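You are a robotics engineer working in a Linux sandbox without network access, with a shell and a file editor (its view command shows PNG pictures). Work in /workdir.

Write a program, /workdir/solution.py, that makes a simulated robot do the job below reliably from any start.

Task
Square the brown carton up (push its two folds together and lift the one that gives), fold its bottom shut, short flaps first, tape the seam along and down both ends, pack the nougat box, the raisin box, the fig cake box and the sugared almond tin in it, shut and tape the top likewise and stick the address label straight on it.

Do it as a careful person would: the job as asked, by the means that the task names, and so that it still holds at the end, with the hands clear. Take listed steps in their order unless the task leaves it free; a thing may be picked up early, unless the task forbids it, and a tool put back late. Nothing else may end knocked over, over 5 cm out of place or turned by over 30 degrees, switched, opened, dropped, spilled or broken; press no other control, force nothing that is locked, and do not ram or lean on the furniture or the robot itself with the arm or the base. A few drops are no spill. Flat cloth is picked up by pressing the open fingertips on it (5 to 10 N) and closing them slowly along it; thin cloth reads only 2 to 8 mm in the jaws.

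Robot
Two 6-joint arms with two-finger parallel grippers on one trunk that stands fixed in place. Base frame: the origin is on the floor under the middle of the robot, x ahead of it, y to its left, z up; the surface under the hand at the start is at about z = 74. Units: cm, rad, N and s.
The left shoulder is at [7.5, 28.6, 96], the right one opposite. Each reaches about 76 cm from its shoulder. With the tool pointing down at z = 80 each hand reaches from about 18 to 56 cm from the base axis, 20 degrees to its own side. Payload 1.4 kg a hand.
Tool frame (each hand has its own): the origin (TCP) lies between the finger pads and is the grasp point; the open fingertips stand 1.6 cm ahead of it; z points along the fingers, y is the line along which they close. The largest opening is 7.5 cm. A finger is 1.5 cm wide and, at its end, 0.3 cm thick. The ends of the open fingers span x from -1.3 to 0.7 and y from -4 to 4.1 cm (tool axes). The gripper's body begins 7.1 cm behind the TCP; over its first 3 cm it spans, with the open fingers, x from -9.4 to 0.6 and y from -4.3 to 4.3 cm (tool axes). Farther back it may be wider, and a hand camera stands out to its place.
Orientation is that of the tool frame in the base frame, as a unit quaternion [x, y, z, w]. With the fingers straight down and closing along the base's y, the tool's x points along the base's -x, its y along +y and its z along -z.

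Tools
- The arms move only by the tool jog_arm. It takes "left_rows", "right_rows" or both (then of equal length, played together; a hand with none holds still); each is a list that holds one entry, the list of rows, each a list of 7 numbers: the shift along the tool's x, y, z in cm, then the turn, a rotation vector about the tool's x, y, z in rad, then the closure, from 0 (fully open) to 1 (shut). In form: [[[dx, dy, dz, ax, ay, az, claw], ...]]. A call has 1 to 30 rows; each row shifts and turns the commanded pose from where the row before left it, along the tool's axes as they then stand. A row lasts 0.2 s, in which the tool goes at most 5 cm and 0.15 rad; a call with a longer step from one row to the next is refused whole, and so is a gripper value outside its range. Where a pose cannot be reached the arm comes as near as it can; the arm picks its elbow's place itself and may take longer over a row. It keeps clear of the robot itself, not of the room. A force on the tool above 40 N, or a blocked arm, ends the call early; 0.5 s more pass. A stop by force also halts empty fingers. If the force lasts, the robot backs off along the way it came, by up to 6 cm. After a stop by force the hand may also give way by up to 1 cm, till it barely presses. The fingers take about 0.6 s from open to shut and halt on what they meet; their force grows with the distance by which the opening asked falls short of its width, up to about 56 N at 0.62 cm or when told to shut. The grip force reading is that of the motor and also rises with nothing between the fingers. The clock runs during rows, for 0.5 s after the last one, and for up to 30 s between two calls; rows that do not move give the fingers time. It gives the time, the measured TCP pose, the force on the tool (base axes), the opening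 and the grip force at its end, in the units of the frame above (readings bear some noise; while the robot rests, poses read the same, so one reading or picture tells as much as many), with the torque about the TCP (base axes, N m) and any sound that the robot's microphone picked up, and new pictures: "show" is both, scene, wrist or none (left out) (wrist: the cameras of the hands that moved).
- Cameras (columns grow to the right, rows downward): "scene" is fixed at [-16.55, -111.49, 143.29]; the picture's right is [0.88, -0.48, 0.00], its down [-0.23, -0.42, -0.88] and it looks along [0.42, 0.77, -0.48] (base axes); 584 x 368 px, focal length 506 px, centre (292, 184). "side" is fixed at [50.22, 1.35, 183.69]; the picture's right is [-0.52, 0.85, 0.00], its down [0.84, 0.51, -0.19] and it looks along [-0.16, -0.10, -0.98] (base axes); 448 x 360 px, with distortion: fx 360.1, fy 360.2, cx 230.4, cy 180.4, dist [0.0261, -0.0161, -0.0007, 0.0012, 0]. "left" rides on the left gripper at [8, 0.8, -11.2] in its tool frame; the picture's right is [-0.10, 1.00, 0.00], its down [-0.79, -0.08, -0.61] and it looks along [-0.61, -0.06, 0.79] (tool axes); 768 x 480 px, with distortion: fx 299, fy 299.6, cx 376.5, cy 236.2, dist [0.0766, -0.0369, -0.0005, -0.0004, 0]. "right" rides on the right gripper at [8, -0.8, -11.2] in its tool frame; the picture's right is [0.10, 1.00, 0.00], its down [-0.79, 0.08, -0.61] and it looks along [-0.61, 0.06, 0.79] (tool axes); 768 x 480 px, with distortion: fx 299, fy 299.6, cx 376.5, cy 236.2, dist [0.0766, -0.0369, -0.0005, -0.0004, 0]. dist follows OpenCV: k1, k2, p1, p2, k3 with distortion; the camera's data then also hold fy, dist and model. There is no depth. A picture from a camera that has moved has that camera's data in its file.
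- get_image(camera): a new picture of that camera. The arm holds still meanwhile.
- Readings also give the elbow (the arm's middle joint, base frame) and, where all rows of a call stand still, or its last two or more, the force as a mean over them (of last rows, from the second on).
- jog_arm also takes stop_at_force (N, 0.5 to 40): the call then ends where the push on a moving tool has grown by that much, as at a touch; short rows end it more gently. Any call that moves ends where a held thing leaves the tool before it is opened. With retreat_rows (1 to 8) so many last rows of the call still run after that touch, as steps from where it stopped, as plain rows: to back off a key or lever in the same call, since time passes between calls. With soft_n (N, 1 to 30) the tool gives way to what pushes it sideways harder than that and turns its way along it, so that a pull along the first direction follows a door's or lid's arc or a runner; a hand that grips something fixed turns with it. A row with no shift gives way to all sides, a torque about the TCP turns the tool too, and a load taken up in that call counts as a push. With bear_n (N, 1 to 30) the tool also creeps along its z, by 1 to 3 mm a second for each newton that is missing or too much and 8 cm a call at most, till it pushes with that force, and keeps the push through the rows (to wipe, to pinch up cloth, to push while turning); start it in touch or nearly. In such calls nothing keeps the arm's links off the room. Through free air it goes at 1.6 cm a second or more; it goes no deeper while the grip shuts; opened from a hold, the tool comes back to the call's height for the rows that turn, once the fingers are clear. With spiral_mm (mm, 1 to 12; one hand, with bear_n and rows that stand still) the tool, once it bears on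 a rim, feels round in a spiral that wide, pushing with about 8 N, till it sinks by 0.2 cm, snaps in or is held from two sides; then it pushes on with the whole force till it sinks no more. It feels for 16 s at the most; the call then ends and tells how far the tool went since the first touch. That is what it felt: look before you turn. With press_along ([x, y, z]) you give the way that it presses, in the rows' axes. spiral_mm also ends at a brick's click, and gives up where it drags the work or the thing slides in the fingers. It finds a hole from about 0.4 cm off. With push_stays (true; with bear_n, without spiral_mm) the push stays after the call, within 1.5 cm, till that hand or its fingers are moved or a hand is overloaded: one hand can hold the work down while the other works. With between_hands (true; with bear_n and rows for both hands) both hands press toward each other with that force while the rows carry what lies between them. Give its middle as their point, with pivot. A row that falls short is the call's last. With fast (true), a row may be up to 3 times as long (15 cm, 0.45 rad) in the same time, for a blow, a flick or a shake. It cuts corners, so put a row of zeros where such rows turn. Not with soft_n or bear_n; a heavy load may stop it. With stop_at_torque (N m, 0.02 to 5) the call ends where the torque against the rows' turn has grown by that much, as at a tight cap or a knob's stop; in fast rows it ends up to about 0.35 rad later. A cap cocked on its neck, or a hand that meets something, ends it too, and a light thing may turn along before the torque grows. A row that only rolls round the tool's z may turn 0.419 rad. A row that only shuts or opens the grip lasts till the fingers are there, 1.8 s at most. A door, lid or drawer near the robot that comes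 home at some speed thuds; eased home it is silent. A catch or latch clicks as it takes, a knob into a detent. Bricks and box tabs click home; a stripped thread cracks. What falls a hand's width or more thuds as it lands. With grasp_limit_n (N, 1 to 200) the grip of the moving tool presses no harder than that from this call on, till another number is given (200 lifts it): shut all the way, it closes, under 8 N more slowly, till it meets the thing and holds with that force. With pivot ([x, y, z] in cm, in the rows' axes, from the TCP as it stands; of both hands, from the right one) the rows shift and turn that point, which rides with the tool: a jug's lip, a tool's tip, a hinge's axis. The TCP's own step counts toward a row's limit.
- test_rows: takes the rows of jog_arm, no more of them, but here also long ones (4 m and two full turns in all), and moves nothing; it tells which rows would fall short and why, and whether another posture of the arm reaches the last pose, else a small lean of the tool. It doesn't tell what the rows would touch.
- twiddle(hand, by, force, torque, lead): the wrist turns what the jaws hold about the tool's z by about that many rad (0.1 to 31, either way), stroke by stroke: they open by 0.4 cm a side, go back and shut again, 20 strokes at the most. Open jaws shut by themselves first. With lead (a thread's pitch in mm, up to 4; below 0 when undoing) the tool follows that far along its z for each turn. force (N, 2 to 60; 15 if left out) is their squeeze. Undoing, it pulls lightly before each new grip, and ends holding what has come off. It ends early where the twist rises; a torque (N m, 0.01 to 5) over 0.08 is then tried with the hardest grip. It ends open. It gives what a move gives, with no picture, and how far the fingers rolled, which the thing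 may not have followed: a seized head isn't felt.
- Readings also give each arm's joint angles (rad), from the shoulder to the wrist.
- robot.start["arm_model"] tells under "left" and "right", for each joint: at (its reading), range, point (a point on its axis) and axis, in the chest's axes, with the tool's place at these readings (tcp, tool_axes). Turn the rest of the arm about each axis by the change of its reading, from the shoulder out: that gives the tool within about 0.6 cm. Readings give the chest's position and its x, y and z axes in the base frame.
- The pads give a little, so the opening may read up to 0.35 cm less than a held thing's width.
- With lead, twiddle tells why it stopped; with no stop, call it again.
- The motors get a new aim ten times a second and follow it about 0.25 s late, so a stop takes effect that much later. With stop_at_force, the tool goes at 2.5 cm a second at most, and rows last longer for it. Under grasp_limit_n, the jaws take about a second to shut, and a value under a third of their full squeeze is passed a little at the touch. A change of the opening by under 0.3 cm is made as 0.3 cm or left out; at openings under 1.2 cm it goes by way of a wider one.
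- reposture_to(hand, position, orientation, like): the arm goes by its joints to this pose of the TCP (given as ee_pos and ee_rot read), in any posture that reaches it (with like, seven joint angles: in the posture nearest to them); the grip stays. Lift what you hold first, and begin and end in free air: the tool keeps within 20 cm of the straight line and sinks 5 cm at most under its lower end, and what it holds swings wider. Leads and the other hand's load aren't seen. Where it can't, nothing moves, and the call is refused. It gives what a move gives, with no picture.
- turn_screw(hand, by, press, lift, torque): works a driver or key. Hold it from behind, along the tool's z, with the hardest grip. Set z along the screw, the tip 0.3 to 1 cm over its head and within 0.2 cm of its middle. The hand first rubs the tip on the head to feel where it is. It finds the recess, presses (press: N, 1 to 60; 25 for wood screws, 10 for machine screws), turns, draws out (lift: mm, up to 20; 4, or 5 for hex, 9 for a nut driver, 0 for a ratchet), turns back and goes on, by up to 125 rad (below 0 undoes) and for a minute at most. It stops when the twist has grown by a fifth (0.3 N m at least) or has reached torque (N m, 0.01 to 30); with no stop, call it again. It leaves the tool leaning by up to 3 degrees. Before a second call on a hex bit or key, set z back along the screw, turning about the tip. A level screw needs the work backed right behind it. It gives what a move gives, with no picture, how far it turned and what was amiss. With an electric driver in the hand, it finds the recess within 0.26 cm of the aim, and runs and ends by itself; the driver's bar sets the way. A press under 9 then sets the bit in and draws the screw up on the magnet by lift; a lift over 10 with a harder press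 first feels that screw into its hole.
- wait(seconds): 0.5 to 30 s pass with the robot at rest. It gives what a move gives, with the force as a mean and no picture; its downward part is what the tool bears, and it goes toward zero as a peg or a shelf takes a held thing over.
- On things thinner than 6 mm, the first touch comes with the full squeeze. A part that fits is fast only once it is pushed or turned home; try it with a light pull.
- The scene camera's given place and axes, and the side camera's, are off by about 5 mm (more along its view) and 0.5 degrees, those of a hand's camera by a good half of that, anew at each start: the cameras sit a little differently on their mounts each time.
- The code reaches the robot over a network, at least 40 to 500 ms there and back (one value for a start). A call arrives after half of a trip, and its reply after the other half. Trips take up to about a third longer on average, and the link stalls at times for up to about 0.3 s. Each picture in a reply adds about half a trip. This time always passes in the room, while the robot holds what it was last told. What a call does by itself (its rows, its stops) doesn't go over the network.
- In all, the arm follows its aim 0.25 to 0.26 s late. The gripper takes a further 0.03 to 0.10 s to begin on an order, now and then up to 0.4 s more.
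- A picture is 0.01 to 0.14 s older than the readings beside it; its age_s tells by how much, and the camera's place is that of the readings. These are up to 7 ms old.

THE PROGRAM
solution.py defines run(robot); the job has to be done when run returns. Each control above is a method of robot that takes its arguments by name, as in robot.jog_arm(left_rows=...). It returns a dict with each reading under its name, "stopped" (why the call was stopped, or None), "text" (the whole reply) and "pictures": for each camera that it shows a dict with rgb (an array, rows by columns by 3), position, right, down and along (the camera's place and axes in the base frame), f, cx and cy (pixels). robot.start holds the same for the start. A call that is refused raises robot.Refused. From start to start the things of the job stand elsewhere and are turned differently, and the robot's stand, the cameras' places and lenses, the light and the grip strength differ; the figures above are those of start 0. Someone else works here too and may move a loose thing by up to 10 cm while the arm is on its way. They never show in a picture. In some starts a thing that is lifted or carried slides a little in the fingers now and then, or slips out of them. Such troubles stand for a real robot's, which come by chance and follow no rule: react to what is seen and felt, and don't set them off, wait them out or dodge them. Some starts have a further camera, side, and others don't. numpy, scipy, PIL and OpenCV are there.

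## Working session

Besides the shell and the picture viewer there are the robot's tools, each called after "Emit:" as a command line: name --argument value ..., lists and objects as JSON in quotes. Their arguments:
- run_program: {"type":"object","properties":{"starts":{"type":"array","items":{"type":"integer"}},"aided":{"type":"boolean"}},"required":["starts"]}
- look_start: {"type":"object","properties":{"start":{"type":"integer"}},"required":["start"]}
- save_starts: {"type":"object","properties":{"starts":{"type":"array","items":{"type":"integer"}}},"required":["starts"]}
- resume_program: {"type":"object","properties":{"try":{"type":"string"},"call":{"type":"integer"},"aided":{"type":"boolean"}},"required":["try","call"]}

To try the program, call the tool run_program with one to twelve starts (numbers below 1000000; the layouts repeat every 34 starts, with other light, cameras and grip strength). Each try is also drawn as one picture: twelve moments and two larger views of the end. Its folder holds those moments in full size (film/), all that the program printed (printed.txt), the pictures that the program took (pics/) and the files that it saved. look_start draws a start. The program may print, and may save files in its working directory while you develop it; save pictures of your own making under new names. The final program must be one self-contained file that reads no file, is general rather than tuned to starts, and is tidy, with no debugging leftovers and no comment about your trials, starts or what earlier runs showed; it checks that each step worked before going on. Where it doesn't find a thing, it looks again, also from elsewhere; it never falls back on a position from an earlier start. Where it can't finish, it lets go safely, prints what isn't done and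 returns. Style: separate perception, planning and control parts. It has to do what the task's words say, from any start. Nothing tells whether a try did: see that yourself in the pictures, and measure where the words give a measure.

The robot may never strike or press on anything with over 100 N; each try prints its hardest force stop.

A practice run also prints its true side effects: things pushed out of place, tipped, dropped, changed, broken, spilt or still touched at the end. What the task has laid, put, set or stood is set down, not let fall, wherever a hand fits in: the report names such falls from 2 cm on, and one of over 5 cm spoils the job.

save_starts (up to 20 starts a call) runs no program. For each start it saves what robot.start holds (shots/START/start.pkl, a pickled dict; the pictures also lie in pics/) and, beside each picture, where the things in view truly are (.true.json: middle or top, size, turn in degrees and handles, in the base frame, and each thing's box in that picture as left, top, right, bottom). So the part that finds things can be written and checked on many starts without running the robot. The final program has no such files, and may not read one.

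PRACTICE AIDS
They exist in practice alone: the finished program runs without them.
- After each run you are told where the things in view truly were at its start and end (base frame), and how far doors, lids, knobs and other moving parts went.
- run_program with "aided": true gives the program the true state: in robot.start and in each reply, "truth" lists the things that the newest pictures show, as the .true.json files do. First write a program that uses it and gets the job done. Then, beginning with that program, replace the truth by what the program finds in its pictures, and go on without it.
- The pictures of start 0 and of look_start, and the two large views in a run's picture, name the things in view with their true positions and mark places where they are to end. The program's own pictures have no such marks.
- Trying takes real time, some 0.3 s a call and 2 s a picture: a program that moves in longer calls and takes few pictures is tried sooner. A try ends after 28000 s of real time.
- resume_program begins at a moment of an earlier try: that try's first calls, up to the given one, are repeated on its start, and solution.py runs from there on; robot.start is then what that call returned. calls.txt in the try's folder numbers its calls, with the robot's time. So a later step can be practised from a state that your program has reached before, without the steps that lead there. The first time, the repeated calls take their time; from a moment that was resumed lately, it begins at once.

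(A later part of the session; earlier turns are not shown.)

Emit:
run_program --starts '[61,45,68,39,53,12,13,15,17,18,21,22]' --aided true

```text
start 61: the program ran to its end; ended at 1898 s after 1112 calls; force stops 0; side effects: none; picture: runs/121_start61/film.png
truly, at the start (base frame, cm): brown carton middle [49.6, -24.3, 74.2], turned -104.0 degrees; nougat box middle [49.7, 15.0, 75.2], turned 47.0 degrees; brown carton inside top [45.5, -23.3, 81.8], turned -104.0 degrees; raisin box middle [37.0, 5.7, 75.8], turned 68.0 degrees; fig cake box middle [49.4, 2.4, 75.5], turned 26.0 degrees; sugared almond tin middle [58.8, -7.0, 76.9], turned 88.0 degrees; address label middle [63.2, 4.3, 81.5], turned -76.0 degrees; brown carton back bottom flap middle [37.5, -36.7, 75.1], turned to 0.0 degrees (shut 90.0, open 0.0); brown carton front bottom flap middle [41.2, -22.2, 74.2], turned to 0.0 degrees (shut 90.0, open 0.0); brown carton left bottom flap middle [42.5, -18.9, 74.8], turned to 0.0 degrees (shut 90.0, open 0.0); brown carton right bottom flap middle [37.0, -40.2, 74.4], turned to -0.0 degrees (shut 90.0, open 0.0); brown carton back wall middle [45.8, -38.8, 75.1], turned to 178.0 degrees (shut 90.0, open 0.0); brown carton left wall middle [50.4, -20.9, 74.8], turned to 2.0 degrees (shut 90.0, open 0.0); brown carton back top flap middle [54.2, -41.0, 75.1], turned to 0.0 degrees (shut 90.0, open 0.0); brown carton front top flap middle [57.9, -26.5, 74.2], turned to 0.0 degrees (shut 90.0, open 0.0); brown carton left top flap middle [58.4, -23.0, 74.8], turned to 0.0 degrees (shut 90.0, open 0.0)
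truly, at the end (base frame, cm): brown carton middle [54.3, -3.7, 79.0], turned -1.0 degrees; address label middle [53.9, -8.2, 84.0], turned -92.0 degrees; brown carton left top flap middle [46.9, -11.3, 83.4], turned to 89.8 degrees (shut 90.0, open 0.0); brown carton left wall middle [43.1, -11.3, 79.0], turned to 89.4 degrees (shut 90.0, open 0.0); brown carton back top flap middle [54.3, -15.2, 83.8], turned to 90.1 degrees (shut 90.0, open 0.0); brown carton back wall middle [54.3, -19.0, 79.0], turned to 90.6 degrees (shut 90.0, open 0.0); brown carton front top flap middle [54.3, -7.5, 83.8], turned to 90.0 degrees (shut 90.0, open 0.0)
truly, parts that move: brown carton back bottom flap turns from 90 (shut) to 0 (open) degrees: 0 at the start, -6.3 to 90.3 on the way, 90 at the end; brown carton front bottom flap turns from 90 (shut) to 0 (open) degrees: 0 at the start, -5 to 90.3 on the way, 90 at the end; brown carton left bottom flap turns from 90 (shut) to 0 (open) degrees: 0 at the start, -0.2 to 137.5 on the way, 89.7 at the end; brown carton right bottom flap turns from 90 (shut) to 0 (open) degrees: -0 at the start, -1.5 to 124.6 on the way, 89.7 at the end; brown carton back wall turns from 90 (shut) to 0 (open) degrees: 178 at the start, 45 to 178 on the way, 90.6 at the end; brown carton left wall turns from 90 (shut) to 0 (open) degrees: 2 at the start, 2 to 135 on the way, 89.4 at the end; brown carton back top flap turns from 90 (shut) to 0 (open) degrees: 0 at the start, -8.7 to 90.3 on the way, 90.1 at the end; brown carton front top flap turns from 90 (shut) to 0 (open) degrees: 0 at the start, -8.1 to 90.1 on the way, 90 at the end
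#187 TROUBLE the flat carton has not opened raise_wall:2365 square:2321 insist:2202 TRUE [53.2 -28.2 74.7] z-axis -20/0 sh 88 T[0 0 nan 0] B[-0 -0 1 -0]
Done.

start 45: the program ran to its end; ended at 1559 s after 932 calls; force stops 0; side effects: none; picture: runs/121_start45/film.png
truly, at the start (base frame, cm): brown carton middle [45.2, -8.3, 74.2], turned -85.0 degrees; nougat box middle [53.8, 30.6, 75.2], turned 119.0 degrees; brown carton inside top [41.0, -8.7, 81.8], turned -85.0 degrees; raisin box middle [40.3, 26.6, 75.8], turned -96.0 degrees; fig cake box middle [45.6, 11.7, 75.5], turned -75.0 degrees; sugared almond tin middle [73.0, 27.4, 76.9], turned 70.0 degrees; address label middle [57.6, 12.5, 81.5], turned -95.0 degrees; brown carton left bottom flap middle [36.7, -5.6, 74.8], turned to 0.0 degrees (shut 90.0, open 0.0); brown carton front bottom flap middle [36.6, -9.1, 74.2], turned to 0.0 degrees (shut 90.0, open 0.0); brown carton left wall middle [44.9, -4.8, 74.8], turned to 2.0 degrees (shut 90.0, open 0.0); brown carton back bottom flap middle [37.9, -24.0, 75.1], turned to 0.0 degrees (shut 90.0, open 0.0); label feeder middle [60.2, 12.2, 77.7], turned -95.0 degrees; brown carton right bottom flap middle [38.6, -27.5, 74.4], turned to -0.0 degrees (shut 90.0, open 0.0); brown carton back wall middle [46.5, -23.3, 75.1], turned to 178.0 degrees (shut 90.0, open 0.0); brown carton left top flap middle [53.1, -4.1, 74.8], turned to 0.0 degrees (shut 90.0, open 0.0); brown carton front top flap middle [53.8, -7.6, 74.2], turned to 0.0 degrees (shut 90.0, open 0.0)
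truly, at the end (base frame, cm): brown carton middle [55.9, -6.6, 79.0], turned -2.0 degrees; address label middle [55.5, -11.1, 84.0], turned -93.0 degrees; brown carton left top flap middle [48.2, -13.9, 83.4], turned to 89.8 degrees (shut 90.0, open 0.0); brown carton left wall middle [44.4, -13.8, 79.0], turned to 89.7 degrees (shut 90.0, open 0.0); brown carton back top flap middle [55.4, -18.1, 83.8], turned to 90.1 degrees (shut 90.0, open 0.0); brown carton back wall middle [55.3, -21.9, 79.0], turned to 90.3 degrees (shut 90.0, open 0.0); red tape gun middle [57.2, -48.8, 76.9], turned 6.0 degrees; brown carton front top flap middle [55.7, -10.4, 83.8], turned to 89.9 degrees (shut 90.0, open 0.0)
truly, parts that move: brown carton left bottom flap turns from 90 (shut) to 0 (open) degrees: 0 at the start, -0.4 to 137.5 on the way, 89.7 at the end; brown carton front bottom flap turns from 90 (shut) to 0 (open) degrees: 0 at the start, -5.8 to 90.1 on the way, 90 at the end; brown carton left wall turns from 90 (shut) to 0 (open) degrees: 2 at the start, 2 to 135 on the way, 89.7 at the end; brown carton back bottom flap turns from 90 (shut) to 0 (open) degrees: 0 at the start, -8.2 to 90.3 on the way, 90 at the end; brown carton right bottom flap turns from 90 (shut) to 0 (open) degrees: -0 at the start, -1.1 to 121 on the way, 89.7 at the end; brown carton back wall turns from 90 (shut) to 0 (open) degrees: 178 at the start, 45 to 178 on the way, 90.3 at the end; brown carton left top flap turns from 90 (shut) to 0 (open) degrees: 0 at the start, -0.8 to 109.5 on the way, 89.8 at the end; brown carton front top flap turns from 90 (shut) to 0 (open) degrees: 0 at the start, -13.9 to 89.9 on the way, 89.9 at the end
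Done.

start 68: the program ran to its end; ended at 928 s after 652 calls; force stops 1, the hardest at 54 N; side effects: pc carton right bottom is still touched; picture: runs/121_start68/film.png
truly, at the start (base frame, cm): brown carton middle [39.7, -14.5, 74.2], turned -90.0 degrees; nougat box middle [41.9, 23.6, 75.2], turned 100.0 degrees; brown carton inside top [35.5, -14.5, 81.8], turned -90.0 degrees; raisin box middle [25.4, 20.5, 75.8], turned 149.0 degrees; fig cake box middle [28.2, 6.5, 75.5], turned -4.0 degrees; sugared almond tin middle [41.0, 0.7, 76.9], turned 12.0 degrees; address label middle [50.2, 13.0, 81.5], turned -90.0 degrees; brown carton left bottom flap middle [31.5, -11.0, 74.8], turned to 0.0 degrees (shut 90.0, open 0.0); brown carton front bottom flap middle [31.1, -14.5, 74.2], turned to 0.0 degrees (shut 90.0, open 0.0); brown carton left wall middle [39.7, -11.0, 74.8], turned to 2.0 degrees (shut 90.0, open 0.0); brown carton back bottom flap middle [31.1, -29.5, 75.1], turned to 0.0 degrees (shut 90.0, open 0.0); brown carton left top flap middle [47.9, -11.0, 74.8], turned to 0.0 degrees (shut 90.0, open 0.0); brown carton back wall middle [39.7, -29.5, 75.1], turned to 178.0 degrees (shut 90.0, open 0.0); brown carton front top flap middle [48.3, -14.5, 74.2], turned to 0.0 degrees (shut 90.0, open 0.0); brown carton right bottom flap middle [31.4, -33.0, 74.4], turned to -0.0 degrees (shut 90.0, open 0.0); brown carton right wall middle [39.7, -33.0, 74.4], turned to 2.0 degrees (shut 90.0, open 0.0)
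truly, at the end (base frame, cm): nougat box middle [41.9, 23.6, 75.2], turned 100.0 degrees; brown carton inside top [48.4, -15.0, 81.8], turned -115.0 degrees; raisin box middle [25.4, 20.5, 75.8], turned 149.0 degrees; fig cake box middle [37.5, 40.7, 75.5], turned 0.0 degrees; sugared almond tin middle [27.9, 40.0, 76.9], turned 129.0 degrees; address label middle [50.2, 13.0, 81.5], turned -90.0 degrees; brown carton right bottom flap middle [37.0, -30.1, 74.4], turned to -0.1 degrees (shut 90.0, open 0.0); brown carton left bottom flap middle [46.2, -10.1, 74.8], turned to 0.4 degrees (shut 90.0, open 0.0); brown carton back bottom flap middle [38.1, -26.8, 75.1], turned to 0.0 degrees (shut 90.0, open 0.0); brown carton front bottom flap middle [44.4, -13.2, 74.2], turned to 0.0 degrees (shut 90.0, open 0.0); brown carton right wall middle [44.4, -33.6, 74.4], turned to 2.0 degrees (shut 90.0, open 0.0); brown carton back wall middle [45.9, -30.4, 75.1], turned to 178.0 degrees (shut 90.0, open 0.0); brown carton left wall middle [53.7, -13.6, 74.8], turned to 2.0 degrees (shut 90.0, open 0.0); brown carton back top flap middle [53.7, -34.0, 75.1], turned to 0.5 degrees (shut 90.0, open 0.0); label feeder middle [52.8, 13.0, 77.7], turned -90.0 degrees; red tape gun middle [41.1, -53.6, 76.9], turned 10.0 degrees
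truly, parts that move: brown carton left bottom flap turns from 90 (shut) to 0 (open) degrees: 0 at the start, 0 to 0.5 on the way, 0.4 at the end; brown carton front bottom flap turns from 90 (shut) to 0 (open) degrees: 0 at the start, 0 to 0 on the way, 0 at the end; brown carton left wall turns from 90 (shut) to 0 (open) degrees: 2 at the start, 2 to 2 on the way, 2 at the end; brown carton back bottom flap turns from 90 (shut) to 0 (open) degrees: 0 at the start, 0 to 0 on the way, 0 at the end; brown carton left top flap turns from 90 (shut) to 0 (open) degrees: 0 at the start, 0 to 0 on the way, 0 at the end; brown carton back wall turns from 90 (shut) to 0 (open) degrees: 178 at the start, 178 to 178 on the way, 178 at the end; brown carton front top flap turns from 90 (shut) to 0 (open) degrees: 0 at the start, 0 to 0 on the way, -0 at the end; brown carton right bottom flap turns from 90 (shut) to 0 (open) degrees: -0 at the start, -0.1 to -0 on the way, -0.1 at the end
#43 !! stopped in row 2 (left hand): the force on the tool passed its limit at 54 N (the readings are from after the take:2564 take_goods:2598 park:2628
#43 TROUBLE stopped in row 2 (left hand): the force on the tool passed its limit at 54 N (the readings are from after the stop); the commanded pose is now the measured one take:2564 take_goods:2598 park:2628 TRUE [39.7 -22 74.6] z-axis -0/-0 sh 88 T[0 nan nan 0] B[0 0 -0 0]
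#151 TROUBLE the finger has missed the rim pin_rim:2342 crack:2350 square:2319 TRUE [47.7 -24.7 74.7] z-axis -21/0 sh 88 T[0 0 -0 nan] B[0 0 -0 -0]
#195 !! stopped in row 5 (left hand): the arm was blocked (hand on something outside); the commanded pose is now the m press:2333 pin_rim:2339 crack:2350
#195 TROUBLE stopped in row 5 (left hand): the arm was blocked (hand on something outside); the commanded pose is now the measured one press:2333 pin_rim:2339 crack:2350 TRUE [48 -25.2 74.7] z-axis -24/1 sh 88 T[0 0 nan nan] B[0 0 -0 -0]
#283 TROUBLE the fold was not felt crack:2352 square:2319 insist:2202 TRUE [48.7 -23.7 74.7] z-axis -24/0 sh 88 T[nan 0 -0 nan] B[0 0 -0 0]
#348 TROUBLE the fold was not felt crack:2352 square:2319 insist:2202 TRUE [49.4 -23.2 74.7] z-axis -26/1 sh 88 T[0 0 nan nan] B[0 0 -0 -0]
#434 TROUBLE the fold was not felt crack:2352 square:2319 insist:2202 TRUE [49 -23.6 74.7] z-axis -26/0 sh 88 T[nan 0 -0 nan] B[0 0 -0 -0]
#499 TROUBLE the finger has missed the rim pin_rim:2342 crack:2350 square:2319 TRUE [48.6 -24.2 74.7] z-axis -23/1 sh 88 T[0 0 nan nan] B[0 0 -0 -0]
#564 TROUBLE the fold was not felt crack:2352 square:2319 insist:2202 TRUE [49.4 -23.8 74.7] z-axis -26/1 sh 88 T[0 0 nan nan] B[0 0 -0 0]
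#652 TROUBLE the fold was not felt crack:2352 square:2319 insist:2202 TRUE [49 -23.6 74.7] z-axis -25/1 sh 88 T[nan 0 nan nan] B[0 0 -0 0]
#652 END 2 square the carton up Trouble('the fold was not felt') insist:2202 square:2319 crack:2352 check:3028 check:1848

start 39: the program ran to its end; ended at 1728 s after 947 calls; force stops 0; side effects: none; picture: runs/121_start39/film.png
truly, at the start (base frame, cm): brown carton middle [48.8, -9.7, 74.2], turned -90.0 degrees; nougat box middle [41.8, 35.7, 75.2], turned -58.0 degrees; brown carton inside top [44.6, -9.7, 81.8], turned -90.0 degrees; raisin box middle [30.8, 22.4, 75.8], turned -41.0 degrees; fig cake box middle [29.8, 9.6, 75.5], turned 7.0 degrees; sugared almond tin middle [39.2, 10.0, 76.9], turned -3.0 degrees; address label middle [50.0, 14.5, 81.5], turned -67.0 degrees; brown carton front bottom flap middle [40.2, -9.8, 74.2], turned to 0.0 degrees (shut 90.0, open 0.0); brown carton left bottom flap middle [40.5, -6.2, 74.8], turned to 0.0 degrees (shut 90.0, open 0.0); label feeder middle [52.4, 15.5, 77.7], turned -67.0 degrees; brown carton back bottom flap middle [40.3, -24.7, 75.1], turned to 0.0 degrees (shut 90.0, open 0.0); brown carton left wall middle [48.8, -6.2, 74.8], turned to 2.0 degrees (shut 90.0, open 0.0); brown carton right bottom flap middle [40.7, -28.3, 74.4], turned to -0.0 degrees (shut 90.0, open 0.0); brown carton back wall middle [48.9, -24.7, 75.1], turned to 178.0 degrees (shut 90.0, open 0.0); brown carton right wall middle [48.9, -28.2, 74.4], turned to 2.0 degrees (shut 90.0, open 0.0); brown carton left top flap middle [57.0, -6.2, 74.8], turned to 0.0 degrees (shut 90.0, open 0.0)
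truly, at the end (base frame, cm): brown carton middle [55.2, -5.0, 79.0], turned -1.0 degrees; address label middle [55.0, -9.6, 84.0], turned -92.0 degrees; brown carton left top flap middle [47.7, -12.5, 83.4], turned to 89.8 degrees (shut 90.0, open 0.0); brown carton left wall middle [43.9, -12.5, 79.0], turned to 89.8 degrees (shut 90.0, open 0.0); label feeder middle [52.4, 15.5, 77.7], turned -67.0 degrees; brown carton back top flap middle [55.0, -16.6, 83.8], turned to 90.1 degrees (shut 90.0, open 0.0); red tape gun middle [53.0, -51.2, 76.9], turned -4.0 degrees; brown carton back wall middle [54.9, -20.4, 79.0], turned to 90.2 degrees (shut 90.0, open 0.0); brown carton front top flap middle [55.1, -8.8, 83.8], turned to 90.1 degrees (shut 90.0, open 0.0)
truly, parts that move: brown carton front bottom flap turns from 90 (shut) to 0 (open) degrees: 0 at the start, -5.9 to 90.2 on the way, 89.9 at the end; brown carton left bottom flap turns from 90 (shut) to 0 (open) degrees: 0 at the start, 0 to 126.3 on the way, 89.7 at the end; brown carton back bottom flap turns from 90 (shut) to 0 (open) degrees: 0 at the start, -5.7 to 90.3 on the way, 90 at the end; brown carton left wall turns from 90 (shut) to 0 (open) degrees: 2 at the start, 2 to 92.5 on the way, 89.8 at the end; brown carton right bottom flap turns from 90 (shut) to 0 (open) degrees: -0 at the start, -1 to 116 on the way, 89.7 at the end; brown carton back wall turns from 90 (shut) to 0 (open) degrees: 178 at the start, 45 to 178 on the way, 90.2 at the end; brown carton right wall turns from 90 (shut) to 0 (open) degrees: 2 at the start, 2 to 135 on the way, 89.8 at the end; brown carton left top flap turns from 90 (shut) to 0 (open) degrees: 0 at the start, -1.2 to 110.6 on the way, 89.8 at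 the end
Done.

start 53: the program ran to its end; ended at 656 s after 385 calls; force stops 0; side effects: none; picture: runs/121_start53/film.png
truly, at the start (base frame, cm): brown carton middle [47.2, -31.5, 74.2], turned -108.0 degrees; nougat box middle [46.5, 7.0, 75.2], turned -74.0 degrees; brown carton inside top [43.2, -30.3, 81.8], turned -108.0 degrees; raisin box middle [32.6, 10.9, 75.8], turned 47.0 degrees; fig cake box middle [32.4, -1.9, 75.5], turned 100.0 degrees; sugared almond tin middle [34.3, -15.2, 76.9], turned 71.0 degrees; address label middle [59.2, 1.3, 81.5], turned -65.0 degrees; brown carton front bottom flap middle [39.0, -28.9, 74.2], turned to 0.0 degrees (shut 90.0, open 0.0); brown carton left bottom flap middle [40.4, -25.7, 74.8], turned to 0.0 degrees (shut 90.0, open 0.0); brown carton left wall middle [48.3, -28.2, 74.8], turned to 2.0 degrees (shut 90.0, open 0.0); brown carton back bottom flap middle [34.5, -43.2, 75.1], turned to 0.0 degrees (shut 90.0, open 0.0); brown carton back wall middle [42.7, -45.8, 75.1], turned to 178.0 degrees (shut 90.0, open 0.0); brown carton right bottom flap middle [33.8, -46.7, 74.4], turned to -0.0 degrees (shut 90.0, open 0.0); brown carton right wall middle [41.6, -49.2, 74.4], turned to 2.0 degrees (shut 90.0, open 0.0); brown carton left top flap middle [56.2, -30.7, 74.8], turned to 0.0 degrees (shut 90.0, open 0.0); brown carton front top flap middle [55.5, -34.2, 74.2], turned to 0.0 degrees (shut 90.0, open 0.0)
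truly, at the end (base frame, cm): nougat box middle [35.0, 21.5, 75.2], turned -1.0 degrees; brown carton inside top [50.3, -23.0, 81.9], turned -113.0 degrees; raisin box middle [46.4, 28.3, 75.8], turned -60.0 degrees; fig cake box middle [31.1, 30.5, 75.5], turned 180.0 degrees; sugared almond tin middle [47.0, 17.6, 76.9], turned 101.0 degrees; address label middle [59.2, 1.3, 81.5], turned -65.0 degrees; brown carton left bottom flap middle [48.0, -18.2, 74.8], turned to 0.3 degrees (shut 90.0, open 0.0); brown carton right bottom flap middle [39.5, -38.5, 74.4], turned to -0.0 degrees (shut 90.0, open 0.0); brown carton front bottom flap middle [46.3, -21.3, 74.2], turned to -0.0 degrees (shut 90.0, open 0.0); brown carton back bottom flap middle [40.5, -35.1, 75.1], turned to 0.0 degrees (shut 90.0, open 0.0); brown carton right wall middle [47.0, -41.7, 74.4], turned to 2.0 degrees (shut 90.0, open 0.0); brown carton left wall middle [55.6, -21.4, 74.8], turned to 2.0 degrees (shut 90.0, open 0.0); brown carton back wall middle [48.4, -38.5, 75.1], turned to 178.0 degrees (shut 90.0, open 0.0); brown carton left top flap middle [63.2, -24.6, 74.8], turned to 0.0 degrees (shut 90.0, open 0.0); brown carton back top flap middle [56.4, -41.8, 75.1], turned to 0.5 degrees (shut 90.0, open 0.0); label feeder middle [61.6, 2.4, 77.7], turned -65.0 degrees
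truly, parts that move: brown carton front bottom flap turns from 90 (shut) to 0 (open) degrees: 0 at the start, 0 to 0 on the way, -0 at the end; brown carton left bottom flap turns from 90 (shut) to 0 (open) degrees: 0 at the start, 0 to 0.4 on the way, 0.3 at the end; brown carton left wall turns from 90 (shut) to 0 (open) degrees: 2 at the start, 2 to 2 on the way, 2 at the end; brown carton back bottom flap turns from 90 (shut) to 0 (open) degrees: 0 at the start, 0 to 0 on the way, 0 at the end; brown carton back wall turns from 90 (shut) to 0 (open) degrees: 178 at the start, 178 to 178 on the way, 178 at the end; brown carton right bottom flap turns from 90 (shut) to 0 (open) degrees: -0 at the start, -0 to -0 on the way, -0 at the end; brown carton right wall turns from 90 (shut) to 0 (open) degrees: 2 at the start, 2 to 2 on the way, 2 at the end; brown carton left top flap turns from 90 (shut) to 0 (open) degrees: 0 at the start, 0 to 0 on the way, 0 at the end
g outside); the commanded pose is now the m press:2333 pin_rim:2336 crack:2350
#190 TROUBLE stopped in row 5 (left hand): the arm was blocked (hand on something outside); the commanded pose is now the measured one press:2333 pin_rim:2336 crack:2350 TRUE [50.8 -31.3 74.7] z-axis -20/0 sh 88 T[0 0 -0 nan] B[0 0 -0 -0]
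#216 !! stopped in row 5 (left hand): the arm was blocked (hand on something outside); the commanded pose is now the m press:2333 pin_rim:2336 crack:2350
#216 TROUBLE stopped in row 5 (left hand): the arm was blocked (hand on something outside); the commanded pose is now the measured one press:2333 pin_rim:2336 crack:2350 TRUE [50.8 -31.3 74.7] z-axis -20/0 sh 88 T[0 0 -0 nan] B[0 0 -0 -0]
#242 !! stopped in row 5 (left hand): the arm was blocked (hand on something outside); the commanded pose is now the m press:2333 pin_rim:2336 crack:2350
#242 TROUBLE stopped in row 5 (left hand): the arm was blocked (hand on something outside); the commanded pose is now the measured one press:2333 pin_rim:2336 crack:2350 TRUE [50.8 -31.3 74.7] z-axis -20/0 sh 88 T[0 0 -0 nan] B[0 0 -0 -0]
#268 !! stopped in row 5 (left hand): the arm was blocked (hand on something outside); the commanded pose is now the m press:2333 pin_rim:2336 crack:2350
#268 TROUBLE stopped in row 5 (left hand): the arm was blocked (hand on something outside); the commanded pose is now the measured one press:2333 pin_rim:2336 crack:2350 TRUE [50.8 -31.3 74.7] z-axis -20/0 sh 88 T[0 0 -0 nan] B[0 0 -0 -0]
#315 !! stopped in row 4 (left hand): the arm was blocked (hand on something outside); the commanded pose is now the m press:2333 pin_rim:2339 crack:2350
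#315 TROUBLE stopped in row 4 (left hand): the arm was blocked (hand on something outside); the commanded pose is now the measured one press:2333 pin_rim:2339 crack:2350 TRUE [51.3 -31.9 74.7] z-axis -22/0 sh 88 T[0 0 -0 nan] B[0 0 -0 -0]
#385 !! stopped in row 4 (left hand): the arm was blocked (hand on something outside); the commanded pose is now the m press:2333 pin_rim:2339 crack:2350
#385 TROUBLE stopped in row 4 (left hand): the arm was blocked (hand on something outside); the commanded pose is now the measured one press:2333 pin_rim:2339 crack:2350 TRUE [51.3 -31.5 74.7] z-axis -23/0 sh 88 T[0 0 -0 nan] B[0 0 -0 -0]
#385 END 2 square the carton up Trouble('stopped in row 4 (left hand): the arm was blocked (hand on something outside); the commanded pose is now the measured one') play:1995 _djog:2938 jog:2009 check:3028 check:1848

start 12: the program ran to its end; ended at 825 s after 516 calls; force stops 0; side effects: none; picture: runs/121_start12/film.png
truly, at the start (base frame, cm): brown carton middle [42.2, -16.8, 74.2], turned -57.0 degrees; nougat box middle [40.7, 22.8, 75.2], turned 109.0 degrees; brown carton inside top [38.6, -19.1, 81.8], turned -57.0 degrees; raisin box middle [51.9, 3.7, 75.8], turned 71.0 degrees; fig cake box middle [39.5, 6.7, 75.5], turned 132.0 degrees; sugared almond tin middle [61.9, 3.7, 76.9], turned 132.0 degrees; address label middle [54.0, 19.5, 81.5], turned -103.0 degrees; brown carton left bottom flap middle [33.3, -18.3, 74.8], turned to 0.0 degrees (shut 90.0, open 0.0); brown carton front bottom flap middle [34.9, -21.5, 74.2], turned to 0.0 degrees (shut 90.0, open 0.0); brown carton left wall middle [40.3, -13.9, 74.8], turned to 2.0 degrees (shut 90.0, open 0.0); brown carton back bottom flap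 middle [43.0, -34.1, 75.1], turned to 0.0 degrees (shut 90.0, open 0.0); brown carton back wall middle [50.3, -29.4, 75.1], turned to 178.0 degrees (shut 90.0, open 0.0); brown carton right bottom flap middle [45.2, -36.8, 74.4], turned to -0.0 degrees (shut 90.0, open 0.0); brown carton left top flap middle [47.2, -9.4, 74.8], turned to 0.0 degrees (shut 90.0, open 0.0); label feeder middle [56.6, 18.9, 77.7], turned -103.0 degrees; brown carton front top flap middle [49.4, -12.1, 74.2], turned to 0.0 degrees (shut 90.0, open 0.0)
truly, at the end (base frame, cm): brown carton middle [49.1, 4.9, 86.4], turned -164.0 degrees; nougat box middle [40.7, 22.8, 75.2], turned 109.0 degrees; brown carton inside top [51.3, -2.5, 90.6], turned -164.0 degrees; raisin box middle [49.9, 30.5, 75.8], turned 60.0 degrees; fig cake box middle [35.1, 40.6, 75.5], turned 180.0 degrees; sugared almond tin middle [43.2, 40.3, 76.9], turned 162.0 degrees; address label middle [54.0, 19.5, 81.5], turned -103.0 degrees; brown carton right bottom flap middle [44.1, -4.7, 90.8], turned to 89.9 degrees (shut 90.0, open 0.0); brown carton right wall middle [40.4, -5.7, 86.4], turned to 88.4 degrees (shut 90.0, open 0.0); brown carton front bottom flap middle [50.2, 1.2, 91.2], turned to 90.2 degrees (shut 90.0, open 0.0); brown carton back bottom flap middle [52.0, -6.3, 91.2], turned to 90.2 degrees (shut 90.0, open 0.0); brown carton back wall middle [53.1, -10.0, 86.4], turned to 91.6 degrees (shut 90.0, open 0.0); brown carton right top flap middle [40.4, -5.7, 78.2], turned to 0.0 degrees (shut 90.0, open 0.0); brown carton front top flap middle [49.2, 4.8, 77.8], turned to 1.6 degrees (shut 90.0, open 0.0); brown carton left bottom flap middle [58.2, -0.4, 90.8], turned to 89.9 degrees (shut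 90.0, open 0.0); brown carton back top flap middle [53.1, -10.0, 77.8], turned to -0.4 degrees (shut 90.0, open 0.0)
truly, parts that move: brown carton left bottom flap turns from 90 (shut) to 0 (open) degrees: 0 at the start, 0 to 137.7 on the way, 89.9 at the end; brown carton front bottom flap turns from 90 (shut) to 0 (open) degrees: 0 at the start, -5.6 to 90.2 on the way, 90.2 at the end; brown carton left wall turns from 90 (shut) to 0 (open) degrees: 2 at the start, 2 to 91.7 on the way, 88.4 at the end; brown carton back bottom flap turns from 90 (shut) to 0 (open) degrees: 0 at the start, -1.3 to 90.3 on the way, 90.2 at the end; brown carton back wall turns from 90 (shut) to 0 (open) degrees: 178 at the start, 45 to 178 on the way, 91.6 at the end; brown carton right bottom flap turns from 90 (shut) to 0 (open) degrees: -0 at the start, -1.1 to 120.4 on the way, 89.9 at the end; brown carton left top flap turns from 90 (shut) to 0 (open) degrees: 0 at the start, 0 to 0.4 on the way, 0.4 at the end; brown carton front top flap turns from 90 (shut) to 0 (open) degrees: 0 at the start, -1.4 to 2.2 on the way, 1.6 at the end
#454 !! stopped in row 11 (right hand): the held thing left the tool; the commanded pose is now the measured one set_down:2586 put_back:2797 insist:2202
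#454 TROUBLE stopped in row 11 (right hand): the held thing left the tool; the commanded pose is now the measured one set_down:2586 put_back:2797 insist:2202 TRUE [51.3 -3.8 86.4] yaw 5 sh -2 up[90 90 90 90] low[nan 2 0 -0]
#516 END 11 put the tape gun back Trouble('the gun is not to be seen') run:3062 insist:2209 recover:2212 seek:2157

start 13: the program ran to its end; ended at 1559 s after 1007 calls; force stops 0; side effects: none; picture: runs/121_start13/film.png
truly, at the start (base frame, cm): brown carton middle [43.7, -14.0, 74.2], turned -9.0 degrees; nougat box middle [48.0, 15.3, 75.2], turned -96.0 degrees; brown carton inside top [43.0, -18.2, 81.8], turned -9.0 degrees; raisin box middle [38.1, 30.1, 75.8], turned -29.0 degrees; fig cake box middle [37.8, 12.7, 75.5], turned 10.0 degrees; sugared almond tin middle [55.1, 0.6, 76.9], turned -107.0 degrees; address label middle [57.8, 19.2, 81.5], turned -74.0 degrees; brown carton left wall middle [40.2, -13.5, 74.8], turned to 2.0 degrees (shut 90.0, open 0.0); brown carton left bottom flap middle [38.9, -21.6, 74.8], turned to 0.0 degrees (shut 90.0, open 0.0); brown carton left top flap middle [41.5, -5.3, 74.8], turned to 0.0 degrees (shut 90.0, open 0.0); brown carton front bottom flap middle [42.3, -22.6, 74.2], turned to 0.0 degrees (shut 90.0, open 0.0); brown carton front top flap middle [45.1, -5.5, 74.2], turned to 0.0 degrees (shut 90.0, open 0.0); brown carton back wall middle [58.5, -16.4, 75.1], turned to 178.0 degrees (shut 90.0, open 0.0); brown carton back bottom flap middle [57.1, -24.9, 75.1], turned to 0.0 degrees (shut 90.0, open 0.0); brown carton back top flap middle [59.9, -7.9, 75.1], turned to 0.0 degrees (shut 90.0, open 0.0); brown carton right bottom flap middle [60.7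, -25.1, 74.4], turned to -0.0 degrees (shut 90.0, open 0.0)
truly, at the end (base frame, cm): brown carton middle [56.2, -4.9, 79.0], turned -2.0 degrees; address label middle [56.1, -9.1, 84.0], turned -92.0 degrees; brown carton left top flap middle [48.6, -12.4, 83.4], turned to 89.7 degrees (shut 90.0, open 0.0); brown carton left wall middle [44.8, -12.3, 79.0], turned to 89.9 degrees (shut 90.0, open 0.0); brown carton back top flap middle [55.9, -16.4, 83.8], turned to 90.0 degrees (shut 90.0, open 0.0); brown carton back wall middle [55.7, -20.2, 79.0], turned to 90.1 degrees (shut 90.0, open 0.0); label feeder middle [60.3, 19.9, 77.7], turned -74.0 degrees; red tape gun middle [59.5, -49.6, 76.9], turned 12.0 degrees
truly, parts that move: brown carton left wall turns from 90 (shut) to 0 (open) degrees: 2 at the start, 2 to 135 on the way, 89.9 at the end; brown carton left bottom flap turns from 90 (shut) to 0 (open) degrees: 0 at the start, 0 to 138.1 on the way, 89.7 at the end; brown carton left top flap turns from 90 (shut) to 0 (open) degrees: 0 at the start, -1.1 to 107.4 on the way, 89.7 at the end; brown carton front bottom flap turns from 90 (shut) to 0 (open) degrees: 0 at the start, -5.3 to 90.3 on the way, 90 at the end; brown carton front top flap turns from 90 (shut) to 0 (open) degrees: 0 at the start, -9.9 to 89.8 on the way, 89.8 at the end; brown carton back wall turns from 90 (shut) to 0 (open) degrees: 178 at the start, 45 to 178 on the way, 90.1 at the end; brown carton back bottom flap turns from 90 (shut) to 0 (open) degrees: 0 at the start, -5.3 to 90.3 on the way, 90 at the end; brown carton back top flap turns from 90 (shut) to 0 (open) degrees: 0 at the start, -7.9 to 90.2 on the way, 90 at the end
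#55 TROUBLE the nougat box is not between the fingers take:2566 take_goods:2598 park:2628 TRUE [51.1 -15.2 74.7] z-axis 81/-0 sh 88 T[0 0 nan 0] B[0 0 nan 0]
#81 TROUBLE the nougat box is not between the fingers take:2566 take_goods:2598 park:2628 TRUE [51.1 -15.2 74.7] z-axis 81/-0 sh 88 T[0 0 nan 0] B[0 0 nan 0]
Done.

start 15: the program ran to its end; ended at 1531 s after 995 calls; force stops 0; side effects: none; picture: runs/121_start15/film.png
truly, at the start (base frame, cm): brown carton middle [49.3, -23.3, 74.2], turned -63.0 degrees; nougat box middle [50.5, 16.5, 75.2], turned -77.0 degrees; brown carton inside top [45.5, -25.2, 81.8], turned -63.0 degrees; raisin box middle [40.9, 28.1, 75.8], turned -98.0 degrees; fig cake box middle [38.1, 9.9, 75.5], turned 3.0 degrees; sugared almond tin middle [41.2, -1.8, 76.9], turned -87.0 degrees; address label middle [61.1, 9.2, 81.5], turned -106.0 degrees; brown carton left bottom flap middle [40.4, -23.8, 74.8], turned to 0.0 degrees (shut 90.0, open 0.0); brown carton front bottom flap middle [41.6, -27.1, 74.2], turned to 0.0 degrees (shut 90.0, open 0.0); brown carton left wall middle [47.7, -20.1, 74.8], turned to 2.0 degrees (shut 90.0, open 0.0); brown carton left top flap middle [55.1, -16.4, 74.8], turned to 0.0 degrees (shut 90.0, open 0.0); brown carton front top flap middle [57.0, -19.4, 74.2], turned to 0.0 degrees (shut 90.0, open 0.0); brown carton back bottom flap middle [48.3, -40.5, 75.1], turned to 0.0 degrees (shut 90.0, open 0.0); brown carton back wall middle [56.0, -36.7, 75.1], turned to 178.0 degrees (shut 90.0, open 0.0); brown carton right bottom flap middle [50.2, -43.5, 74.4], turned to -0.0 degrees (shut 90.0, open 0.0)
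truly, at the end (base frame, cm): brown carton middle [55.6, -7.0, 79.0], turned -5.0 degrees; address label middle [55.4, -11.5, 84.1], turned -95.0 degrees; brown carton left top flap middle [47.7, -14.0, 83.4], turned to 89.8 degrees (shut 90.0, open 0.0); brown carton left wall middle [43.9, -13.7, 79.0], turned to 89.6 degrees (shut 90.0, open 0.0); brown carton back top flap middle [54.7, -18.5, 83.8], turned to 90.1 degrees (shut 90.0, open 0.0); brown carton back wall middle [54.4, -22.3, 79.0], turned to 90.4 degrees (shut 90.0, open 0.0); red tape gun middle [53.5, -56.9, 76.9], turned 13.0 degrees; brown carton front top flap middle [55.3, -10.8, 83.8], turned to 90.2 degrees (shut 90.0, open 0.0)
truly, parts that move: brown carton left bottom flap turns from 90 (shut) to 0 (open) degrees: 0 at the start, 0 to 138.2 on the way, 89.7 at the end; brown carton front bottom flap turns from 90 (shut) to 0 (open) degrees: 0 at the start, -5.8 to 90 on the way, 90 at the end; brown carton left wall turns from 90 (shut) to 0 (open) degrees: 2 at the start, 2 to 135 on the way, 89.6 at the end; brown carton left top flap turns from 90 (shut) to 0 (open) degrees: 0 at the start, -1.1 to 108.1 on the way, 89.8 at the end; brown carton front top flap turns from 90 (shut) to 0 (open) degrees: 0 at the start, -10.9 to 90.3 on the way, 90.2 at the end; brown carton back bottom flap turns from 90 (shut) to 0 (open) degrees: 0 at the start, -4.6 to 90.3 on the way, 89.8 at the end; brown carton back wall turns from 90 (shut) to 0 (open) degrees: 178 at the start, 45 to 178 on the way, 90.4 at the end; brown carton right bottom flap turns from 90 (shut) to 0 (open) degrees: -0 at the start, -1.4 to 122.7 on the way, 89.7 at the end
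#565 TROUBLE the fig cake box is not between the fingers take:2566 take_goods:2598 park:2628 TRUE [42 -1.8 79.1] yaw -124 sh 1 up[1 -1 -1 -1] low[90 nan 90 90]
Done.

start 17: the program ran to its end; ended at 1623 s after 1042 calls; force stops 0; side effects: none; picture: runs/121_start17/film.png
truly, at the start (base frame, cm): brown carton middle [51.0, -21.1, 74.2], turned -90.0 degrees; nougat box middle [51.6, 1.0, 75.2], turned -116.0 degrees; brown carton inside top [46.8, -21.1, 81.8], turned -90.0 degrees; raisin box middle [39.7, 16.2, 75.8], turned -127.0 degrees; fig cake box middle [40.7, -1.2, 75.5], turned -72.0 degrees; sugared almond tin middle [49.4, 14.7, 76.9], turned 12.0 degrees; address label middle [62.8, 12.3, 81.5], turned -96.0 degrees; brown carton left bottom flap middle [42.8, -17.6, 74.8], turned to 0.0 degrees (shut 90.0, open 0.0); brown carton front bottom flap middle [42.4, -21.1, 74.2], turned to 0.0 degrees (shut 90.0, open 0.0); brown carton left wall middle [51.0, -17.6, 74.8], turned to 2.0 degrees (shut 90.0, open 0.0); brown carton back bottom flap middle [42.3, -36.1, 75.1], turned to 0.0 degrees (shut 90.0, open 0.0); brown carton right bottom flap middle [42.7, -39.6, 74.4], turned to -0.0 degrees (shut 90.0, open 0.0); brown carton back wall middle [51.0, -36.1, 75.1], turned to 178.0 degrees (shut 90.0, open 0.0); brown carton left top flap middle [59.2, -17.7, 74.8], turned to 0.0 degrees (shut 90.0, open 0.0); brown carton front top flap middle [59.6, -21.2, 74.2], turned to 0.0 degrees (shut 90.0, open 0.0); brown carton right wall middle [50.9, -39.7, 74.4], turned to 2.0 degrees (shut 90.0, open 0.0)
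truly, at the end (base frame, cm): brown carton middle [54.2, -3.5, 79.0], turned 0.0 degrees; address label middle [54.1, -7.6, 84.0], turned -91.0 degrees; brown carton left top flap middle [46.8, -11.1, 83.4], turned to 89.9 degrees (shut 90.0, open 0.0); brown carton left wall middle [43.0, -11.1, 79.0], turned to 89.8 degrees (shut 90.0, open 0.0); brown carton back top flap middle [54.2, -15.0, 83.8], turned to 90.2 degrees (shut 90.0, open 0.0); brown carton back wall middle [54.1, -18.8, 79.0], turned to 90.2 degrees (shut 90.0, open 0.0); red tape gun middle [52.9, -58.5, 76.9], turned -5.0 degrees
truly, parts that move: brown carton left bottom flap turns from 90 (shut) to 0 (open) degrees: 0 at the start, -0.3 to 137.4 on the way, 89.7 at the end; brown carton front bottom flap turns from 90 (shut) to 0 (open) degrees: 0 at the start, -5.4 to 90 on the way, 89.9 at the end; brown carton left wall turns from 90 (shut) to 0 (open) degrees: 2 at the start, 2 to 91.2 on the way, 89.8 at the end; brown carton back bottom flap turns from 90 (shut) to 0 (open) degrees: 0 at the start, -6.3 to 90.3 on the way, 90 at the end; brown carton right bottom flap turns from 90 (shut) to 0 (open) degrees: -0 at the start, -1.3 to 122.6 on the way, 89.7 at the end; brown carton back wall turns from 90 (shut) to 0 (open) degrees: 178 at the start, 45 to 178 on the way, 90.2 at the end; brown carton left top flap turns from 90 (shut) to 0 (open) degrees: 0 at the start, -0.6 to 111.3 on the way, 89.9 at the end; brown carton front top flap turns from 90 (shut) to 0 (open) degrees: 0 at the start, -9.2 to 90.3 on the way, 90.2 at the end
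#33 TROUBLE the fig cake box is not between the fingers take:2566 take_goods:2598 park:2628 TRUE [50.9 -28.6 74.7] z-axis -0/0 sh 88 T[0 nan nan 0] B[0 0 -0 0]
#655 !! stopped in row 10 (left hand): the held thing left the tool; the commanded pose is now the measured one approach:2259 pack:2652 insist:2202
#655 TROUBLE stopped in row 10 (left hand): the held thing left the tool; the commanded pose is now the measured one approach:2259 pack:2652 insist:2202 TRUE [42 -2.3 79.1] yaw -125 sh 0 up[1 -1 -1 -0] low[90 90 90 89]
#659 !! left row 1 (row 1: joint 4 at its end (1 is at the shoulder); short by 2.2 cm and 0.087 rad) seek:2154 insist:2207 run:3062
#659 TROUBLE a hand fell short of its goal seek:2154 insist:2207 run:3062 TRUE [42 -2.3 79.1] yaw -125 sh 0 up[1 -1 -1 -0] low[nan nan 90 89]
Done.

start 18: the program ran to its end; ended at 2050 s after 1073 calls; force stops 0; side effects: none; picture: runs/121_start18/film.png
truly, at the start (base frame, cm): nougat box middle [53.2, 11.5, 75.2], turned -88.0 degrees; brown carton inside top [50.5, -19.5, 81.8], turned -90.0 degrees; raisin box middle [45.1, 19.9, 75.8], turned 77.0 degrees; fig cake box middle [42.0, -2.2, 75.5], turned -46.0 degrees; sugared almond tin middle [62.3, -4.5, 76.9], turned -86.0 degrees; address label middle [65.2, 8.0, 81.5], turned -90.0 degrees; brown carton left bottom flap middle [46.5, -16.0, 74.8], turned to 0.0 degrees (shut 90.0, open 0.0); brown carton front bottom flap middle [46.1, -19.5, 74.2], turned to 0.0 degrees (shut 90.0, open 0.0); brown carton back bottom flap middle [46.1, -34.5, 75.1], turned to 0.0 degrees (shut 90.0, open 0.0); brown carton left wall middle [54.7, -16.0, 74.8], turned to 2.0 degrees (shut 90.0, open 0.0); brown carton right bottom flap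 middle [46.4, -38.0, 74.4], turned to -0.0 degrees (shut 90.0, open 0.0); brown carton back wall middle [54.7, -34.5, 75.1], turned to 178.0 degrees (shut 90.0, open 0.0); label feeder middle [67.8, 8.0, 77.7], turned -90.0 degrees; brown carton left top flap middle [62.9, -16.0, 74.8], turned to 0.0 degrees (shut 90.0, open 0.0); brown carton right wall middle [54.7, -38.0, 74.4], turned to 2.0 degrees (shut 90.0, open 0.0); brown carton front top flap middle [63.3, -19.5, 74.2], turned to 0.0 degrees (shut 90.0, open 0.0)
truly, at the end (base frame, cm): brown carton middle [56.3, -5.1, 79.0], turned -2.0 degrees; address label middle [56.3, -9.8, 84.0], turned -93.0 degrees; brown carton left top flap middle [48.7, -12.5, 83.4], turned to 89.8 degrees (shut 90.0, open 0.0); brown carton left wall middle [44.9, -12.5, 79.0], turned to 89.6 degrees (shut 90.0, open 0.0); brown carton back top flap middle [56.0, -16.6, 83.8], turned to 90.1 degrees (shut 90.0, open 0.0); brown carton back wall middle [55.9, -20.5, 79.0], turned to 90.4 degrees (shut 90.0, open 0.0)
truly, parts that move: brown carton left bottom flap turns from 90 (shut) to 0 (open) degrees: 0 at the start, 0 to 135.6 on the way, 89.7 at the end; brown carton front bottom flap turns from 90 (shut) to 0 (open) degrees: 0 at the start, -5.7 to 90.3 on the way, 90 at the end; brown carton back bottom flap turns from 90 (shut) to 0 (open) degrees: 0 at the start, -5.2 to 90.3 on the way, 90 at the end; brown carton left wall turns from 90 (shut) to 0 (open) degrees: 2 at the start, 2 to 135 on the way, 89.6 at the end; brown carton right bottom flap turns from 90 (shut) to 0 (open) degrees: -0 at the start, -0.9 to 123.6 on the way, 89.7 at the end; brown carton back wall turns from 90 (shut) to 0 (open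) degrees: 178 at the start, 45 to 178 on the way, 90.4 at the end; brown carton left top flap turns from 90 (shut) to 0 (open) degrees: 0 at the start, -1.5 to 113 on the way, 89.8 at the end; brown carton right wall turns from 90 (shut) to 0 (open) degrees: 2 at the start, 2 to 91 on the way, 89.6 at the end
#381 TROUBLE the carton has left its place fold_longs:2553 insist:2202 run:3062 TRUE [45.9 -15 86.4] yaw -5 sh -1 up[88 52 88 52] low[nan 0 -0 2]
#443 TROUBLE the carton has left its place fold_longs:2553 insist:2202 run:3062 TRUE [46.3 -15.2 86.4] yaw -11 sh -1 up[88 53 88 51] low[nan 1 -0 1]
Done.

start 21: the program ran to its end; ended at 2136 s after 1297 calls; force stops 0; side effects: none; picture: runs/121_start21/film.png
truly, at the start (base frame, cm): brown carton middle [37.2, -10.8, 74.2], turned -73.0 degrees; nougat box middle [43.1, 21.1, 75.2], turned 81.0 degrees; brown carton inside top [33.2, -12.0, 81.8], turned -73.0 degrees; raisin box middle [36.3, 33.7, 75.8], turned -153.0 degrees; fig cake box middle [33.4, 20.9, 75.5], turned -68.0 degrees; sugared almond tin middle [60.8, -0.9, 76.9], turned 15.0 degrees; address label middle [54.5, 23.8, 81.5], turned -80.0 degrees; brown carton left bottom flap middle [28.3, -9.8, 74.8], turned to 0.0 degrees (shut 90.0, open 0.0); brown carton front bottom flap middle [29.0, -13.3, 74.2], turned to 0.0 degrees (shut 90.0, open 0.0); brown carton left wall middle [36.2, -7.5, 74.8], turned to 2.0 degrees (shut 90.0, open 0.0); label feeder middle [57.0, 24.2, 77.7], turned -80.0 degrees; brown carton back bottom flap middle [33.2, -27.7, 75.1], turned to 0.0 degrees (shut 90.0, open 0.0); brown carton left top flap middle [44.1, -5.1, 74.8], turned to 0.0 degrees (shut 90.0, open 0.0);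 brown carton front top flap middle [45.5, -8.4, 74.2], turned to 0.0 degrees (shut 90.0, open 0.0); brown carton back wall middle [41.5, -25.2, 75.1], turned to 178.0 degrees (shut 90.0, open 0.0); brown carton right bottom flap middle [34.6, -30.9, 74.4], turned to -0.0 degrees (shut 90.0, open 0.0)
truly, at the end (base frame, cm): brown carton middle [56.1, -3.9, 79.0], turned -2.0 degrees; address label middle [55.8, -8.6, 84.1], turned -93.0 degrees; red tape gun middle [52.4, -44.7, 76.9], turned 22.0 degrees; brown carton left top flap middle [48.6, -11.3, 83.4], turned to 89.7 degrees (shut 90.0, open 0.0); label feeder middle [57.0, 24.2, 77.7], turned -80.0 degrees; brown carton left wall middle [44.8, -11.2, 79.0], turned to 89.5 degrees (shut 90.0, open 0.0); brown carton back top flap middle [55.9, -15.4, 83.8], turned to 90.0 degrees (shut 90.0, open 0.0); brown carton back wall middle [55.7, -19.2, 79.0], turned to 90.5 degrees (shut 90.0, open 0.0)
truly, parts that move: brown carton left bottom flap turns from 90 (shut) to 0 (open) degrees: 0 at the start, -0.6 to 134.9 on the way, 89.7 at the end; brown carton front bottom flap turns from 90 (shut) to 0 (open) degrees: 0 at the start, -5.7 to 90 on the way, 90 at the end; brown carton left wall turns from 90 (shut) to 0 (open) degrees: 2 at the start, 2 to 92 on the way, 89.5 at the end; brown carton back bottom flap turns from 90 (shut) to 0 (open) degrees: 0 at the start, -5.4 to 90.3 on the way, 90 at the end; brown carton left top flap turns from 90 (shut) to 0 (open) degrees: 0 at the start, -1.1 to 107.2 on the way, 89.7 at the end; brown carton front top flap turns from 90 (shut) to 0 (open) degrees: 0 at the start, -12.5 to 89.9 on the way, 89.9 at the end; brown carton back wall turns from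 90 (shut) to 0 (open) degrees: 178 at the start, 45 to 178 on the way, 90.5 at the end; brown carton right bottom flap turns from 90 (shut) to 0 (open) degrees: -0 at the start, -1.1 to 120.5 on the way, 89.7 at the end
#132 TROUBLE the finger has missed the rim pin_rim:2342 crack:2350 square:2319 TRUE [50.4 -11.8 74.7] z-axis -11/0 sh 88 T[0 0 -0 nan] B[0 0 -0 -0]
#167 TROUBLE the finger has missed the rim pin_rim:2342 crack:2350 square:2319 TRUE [50.4 -11.7 74.7] z-axis -10/0 sh 88 T[0 0 -0 nan] B[0 0 -0 -0]
#210 TROUBLE the finger has missed the rim pin_rim:2342 crack:2350 square:2319 TRUE [50.4 -12.5 74.7] z-axis -13/0 sh 88 T[0 0 -0 nan] B[0 0 -0 -0]
#246 TROUBLE the finger has missed the rim pin_rim:2342 crack:2350 square:2319 TRUE [50.4 -12.4 74.7] z-axis -13/0 sh 88 T[0 0 -0 nan] B[0 0 -0 -0]
#288 TROUBLE the finger has missed the rim pin_rim:2342 crack:2350 square:2319 TRUE [50.5 -13 74.7] z-axis -15/0 sh 88 T[0 0 -0 nan] B[0 0 -0 -0]
#331 TROUBLE the finger has missed the rim pin_rim:2342 crack:2350 square:2319 TRUE [50.9 -13.6 74.7] z-axis -18/0 sh 88 T[0 0 -0 nan] B[0 0 -0 -0]
#397 TROUBLE the fold was not felt crack:2352 square:2319 insist:2202 TRUE [51.7 -13.4 74.7] z-axis -23/0 sh 88 T[0 0 -0 nan] B[0 0 -0 -0]
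Done.

start 22: the program ran to its end; ended at 1584 s after 1022 calls; force stops 0; side effects: none; picture: runs/121_start22/film.png
truly, at the start (base frame, cm): brown carton middle [44.7, -4.5, 74.2], turned -90.0 degrees; nougat box middle [34.7, 38.0, 75.2], turned 35.0 degrees; brown carton inside top [40.5, -4.5, 81.8], turned -90.0 degrees; raisin box middle [33.2, 25.7, 75.8], turned 166.0 degrees; fig cake box middle [35.4, 16.1, 75.5], turned -94.0 degrees; sugared almond tin middle [59.9, 11.7, 76.9], turned -28.0 degrees; address label middle [55.2, 23.0, 81.5], turned -90.0 degrees; brown carton front bottom flap middle [36.1, -4.5, 74.2], turned to 0.0 degrees (shut 90.0, open 0.0); brown carton left bottom flap middle [36.5, -1.0, 74.8], turned to 0.0 degrees (shut 90.0, open 0.0); brown carton back bottom flap middle [36.1, -19.5, 75.1], turned to 0.0 degrees (shut 90.0, open 0.0); brown carton left wall middle [44.7, -1.0, 74.8], turned to 2.0 degrees (shut 90.0, open 0.0); brown carton right bottom flap middle [36.5, -23.0, 74.4], turned to -0.0 degrees (shut 90.0, open 0.0); brown carton back wall middle [44.7, -19.5, 75.1], turned to 178.0 degrees (shut 90.0, open 0.0); brown carton right wall middle [44.7, -23.0, 74.4], turned to 2.0 degrees (shut 90.0, open 0.0); brown carton left top flap middle [52.9, -1.0, 74.8], turned to 0.0 degrees (shut 90.0, open 0.0); brown carton front top flap middle [53.3, -4.5, 74.2], turned to 0.0 degrees (shut 90.0, open 0.0)
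truly, at the end (base frame, cm): brown carton middle [56.3, -3.8, 79.0], turned -2.0 degrees; address label middle [56.1, -8.2, 84.1], turned -93.0 degrees; red tape gun middle [46.2, -43.5, 76.9], turned 10.0 degrees; brown carton left top flap middle [48.7, -11.3, 83.4], turned to 89.7 degrees (shut 90.0, open 0.0); brown carton left wall middle [44.9, -11.1, 79.0], turned to 90.2 degrees (shut 90.0, open 0.0); label feeder middle [57.8, 23.0, 77.7], turned -90.0 degrees; brown carton back top flap middle [55.9, -15.4, 83.8], turned to 89.9 degrees (shut 90.0, open 0.0); brown carton back wall middle [55.8, -19.2, 79.0], turned to 89.8 degrees (shut 90.0, open 0.0)
truly, parts that move: brown carton front bottom flap turns from 90 (shut) to 0 (open) degrees: 0 at the start, -6.3 to 90.2 on the way, 90 at the end; brown carton left bottom flap turns from 90 (shut) to 0 (open) degrees: 0 at the start, -0.1 to 132.9 on the way, 89.7 at the end; brown carton back bottom flap turns from 90 (shut) to 0 (open) degrees: 0 at the start, -2.4 to 90.3 on the way, 90 at the end; brown carton left wall turns from 90 (shut) to 0 (open) degrees: 2 at the start, 2 to 135 on the way, 90.2 at the end; brown carton right bottom flap turns from 90 (shut) to 0 (open) degrees: -0 at the start, -1.3 to 120.6 on the way, 89.7 at the end; brown carton back wall turns from 90 (shut) to 0 (open) degrees: 178 at the start, 45 to 178 on the way, 89.8 at the end; brown carton right wall turns from 90 (shut) to 0 (open) degrees: 2 at the start, 2 to 92.5 on the way, 90.2 at the end; brown carton left top flap turns from 90 (shut) to 0 (open) degrees: 0 at the start, -0.6 to 110.7 on the way, 89.7 at the end
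#112 TROUBLE the finger has missed the rim pin_rim:2342 crack:2350 square:2319 TRUE [51.7 -10.9 74.6] z-axis -6/-0 sh 88 T[0 nan -0 nan] B[0 0 -0 -0]
Done.
```

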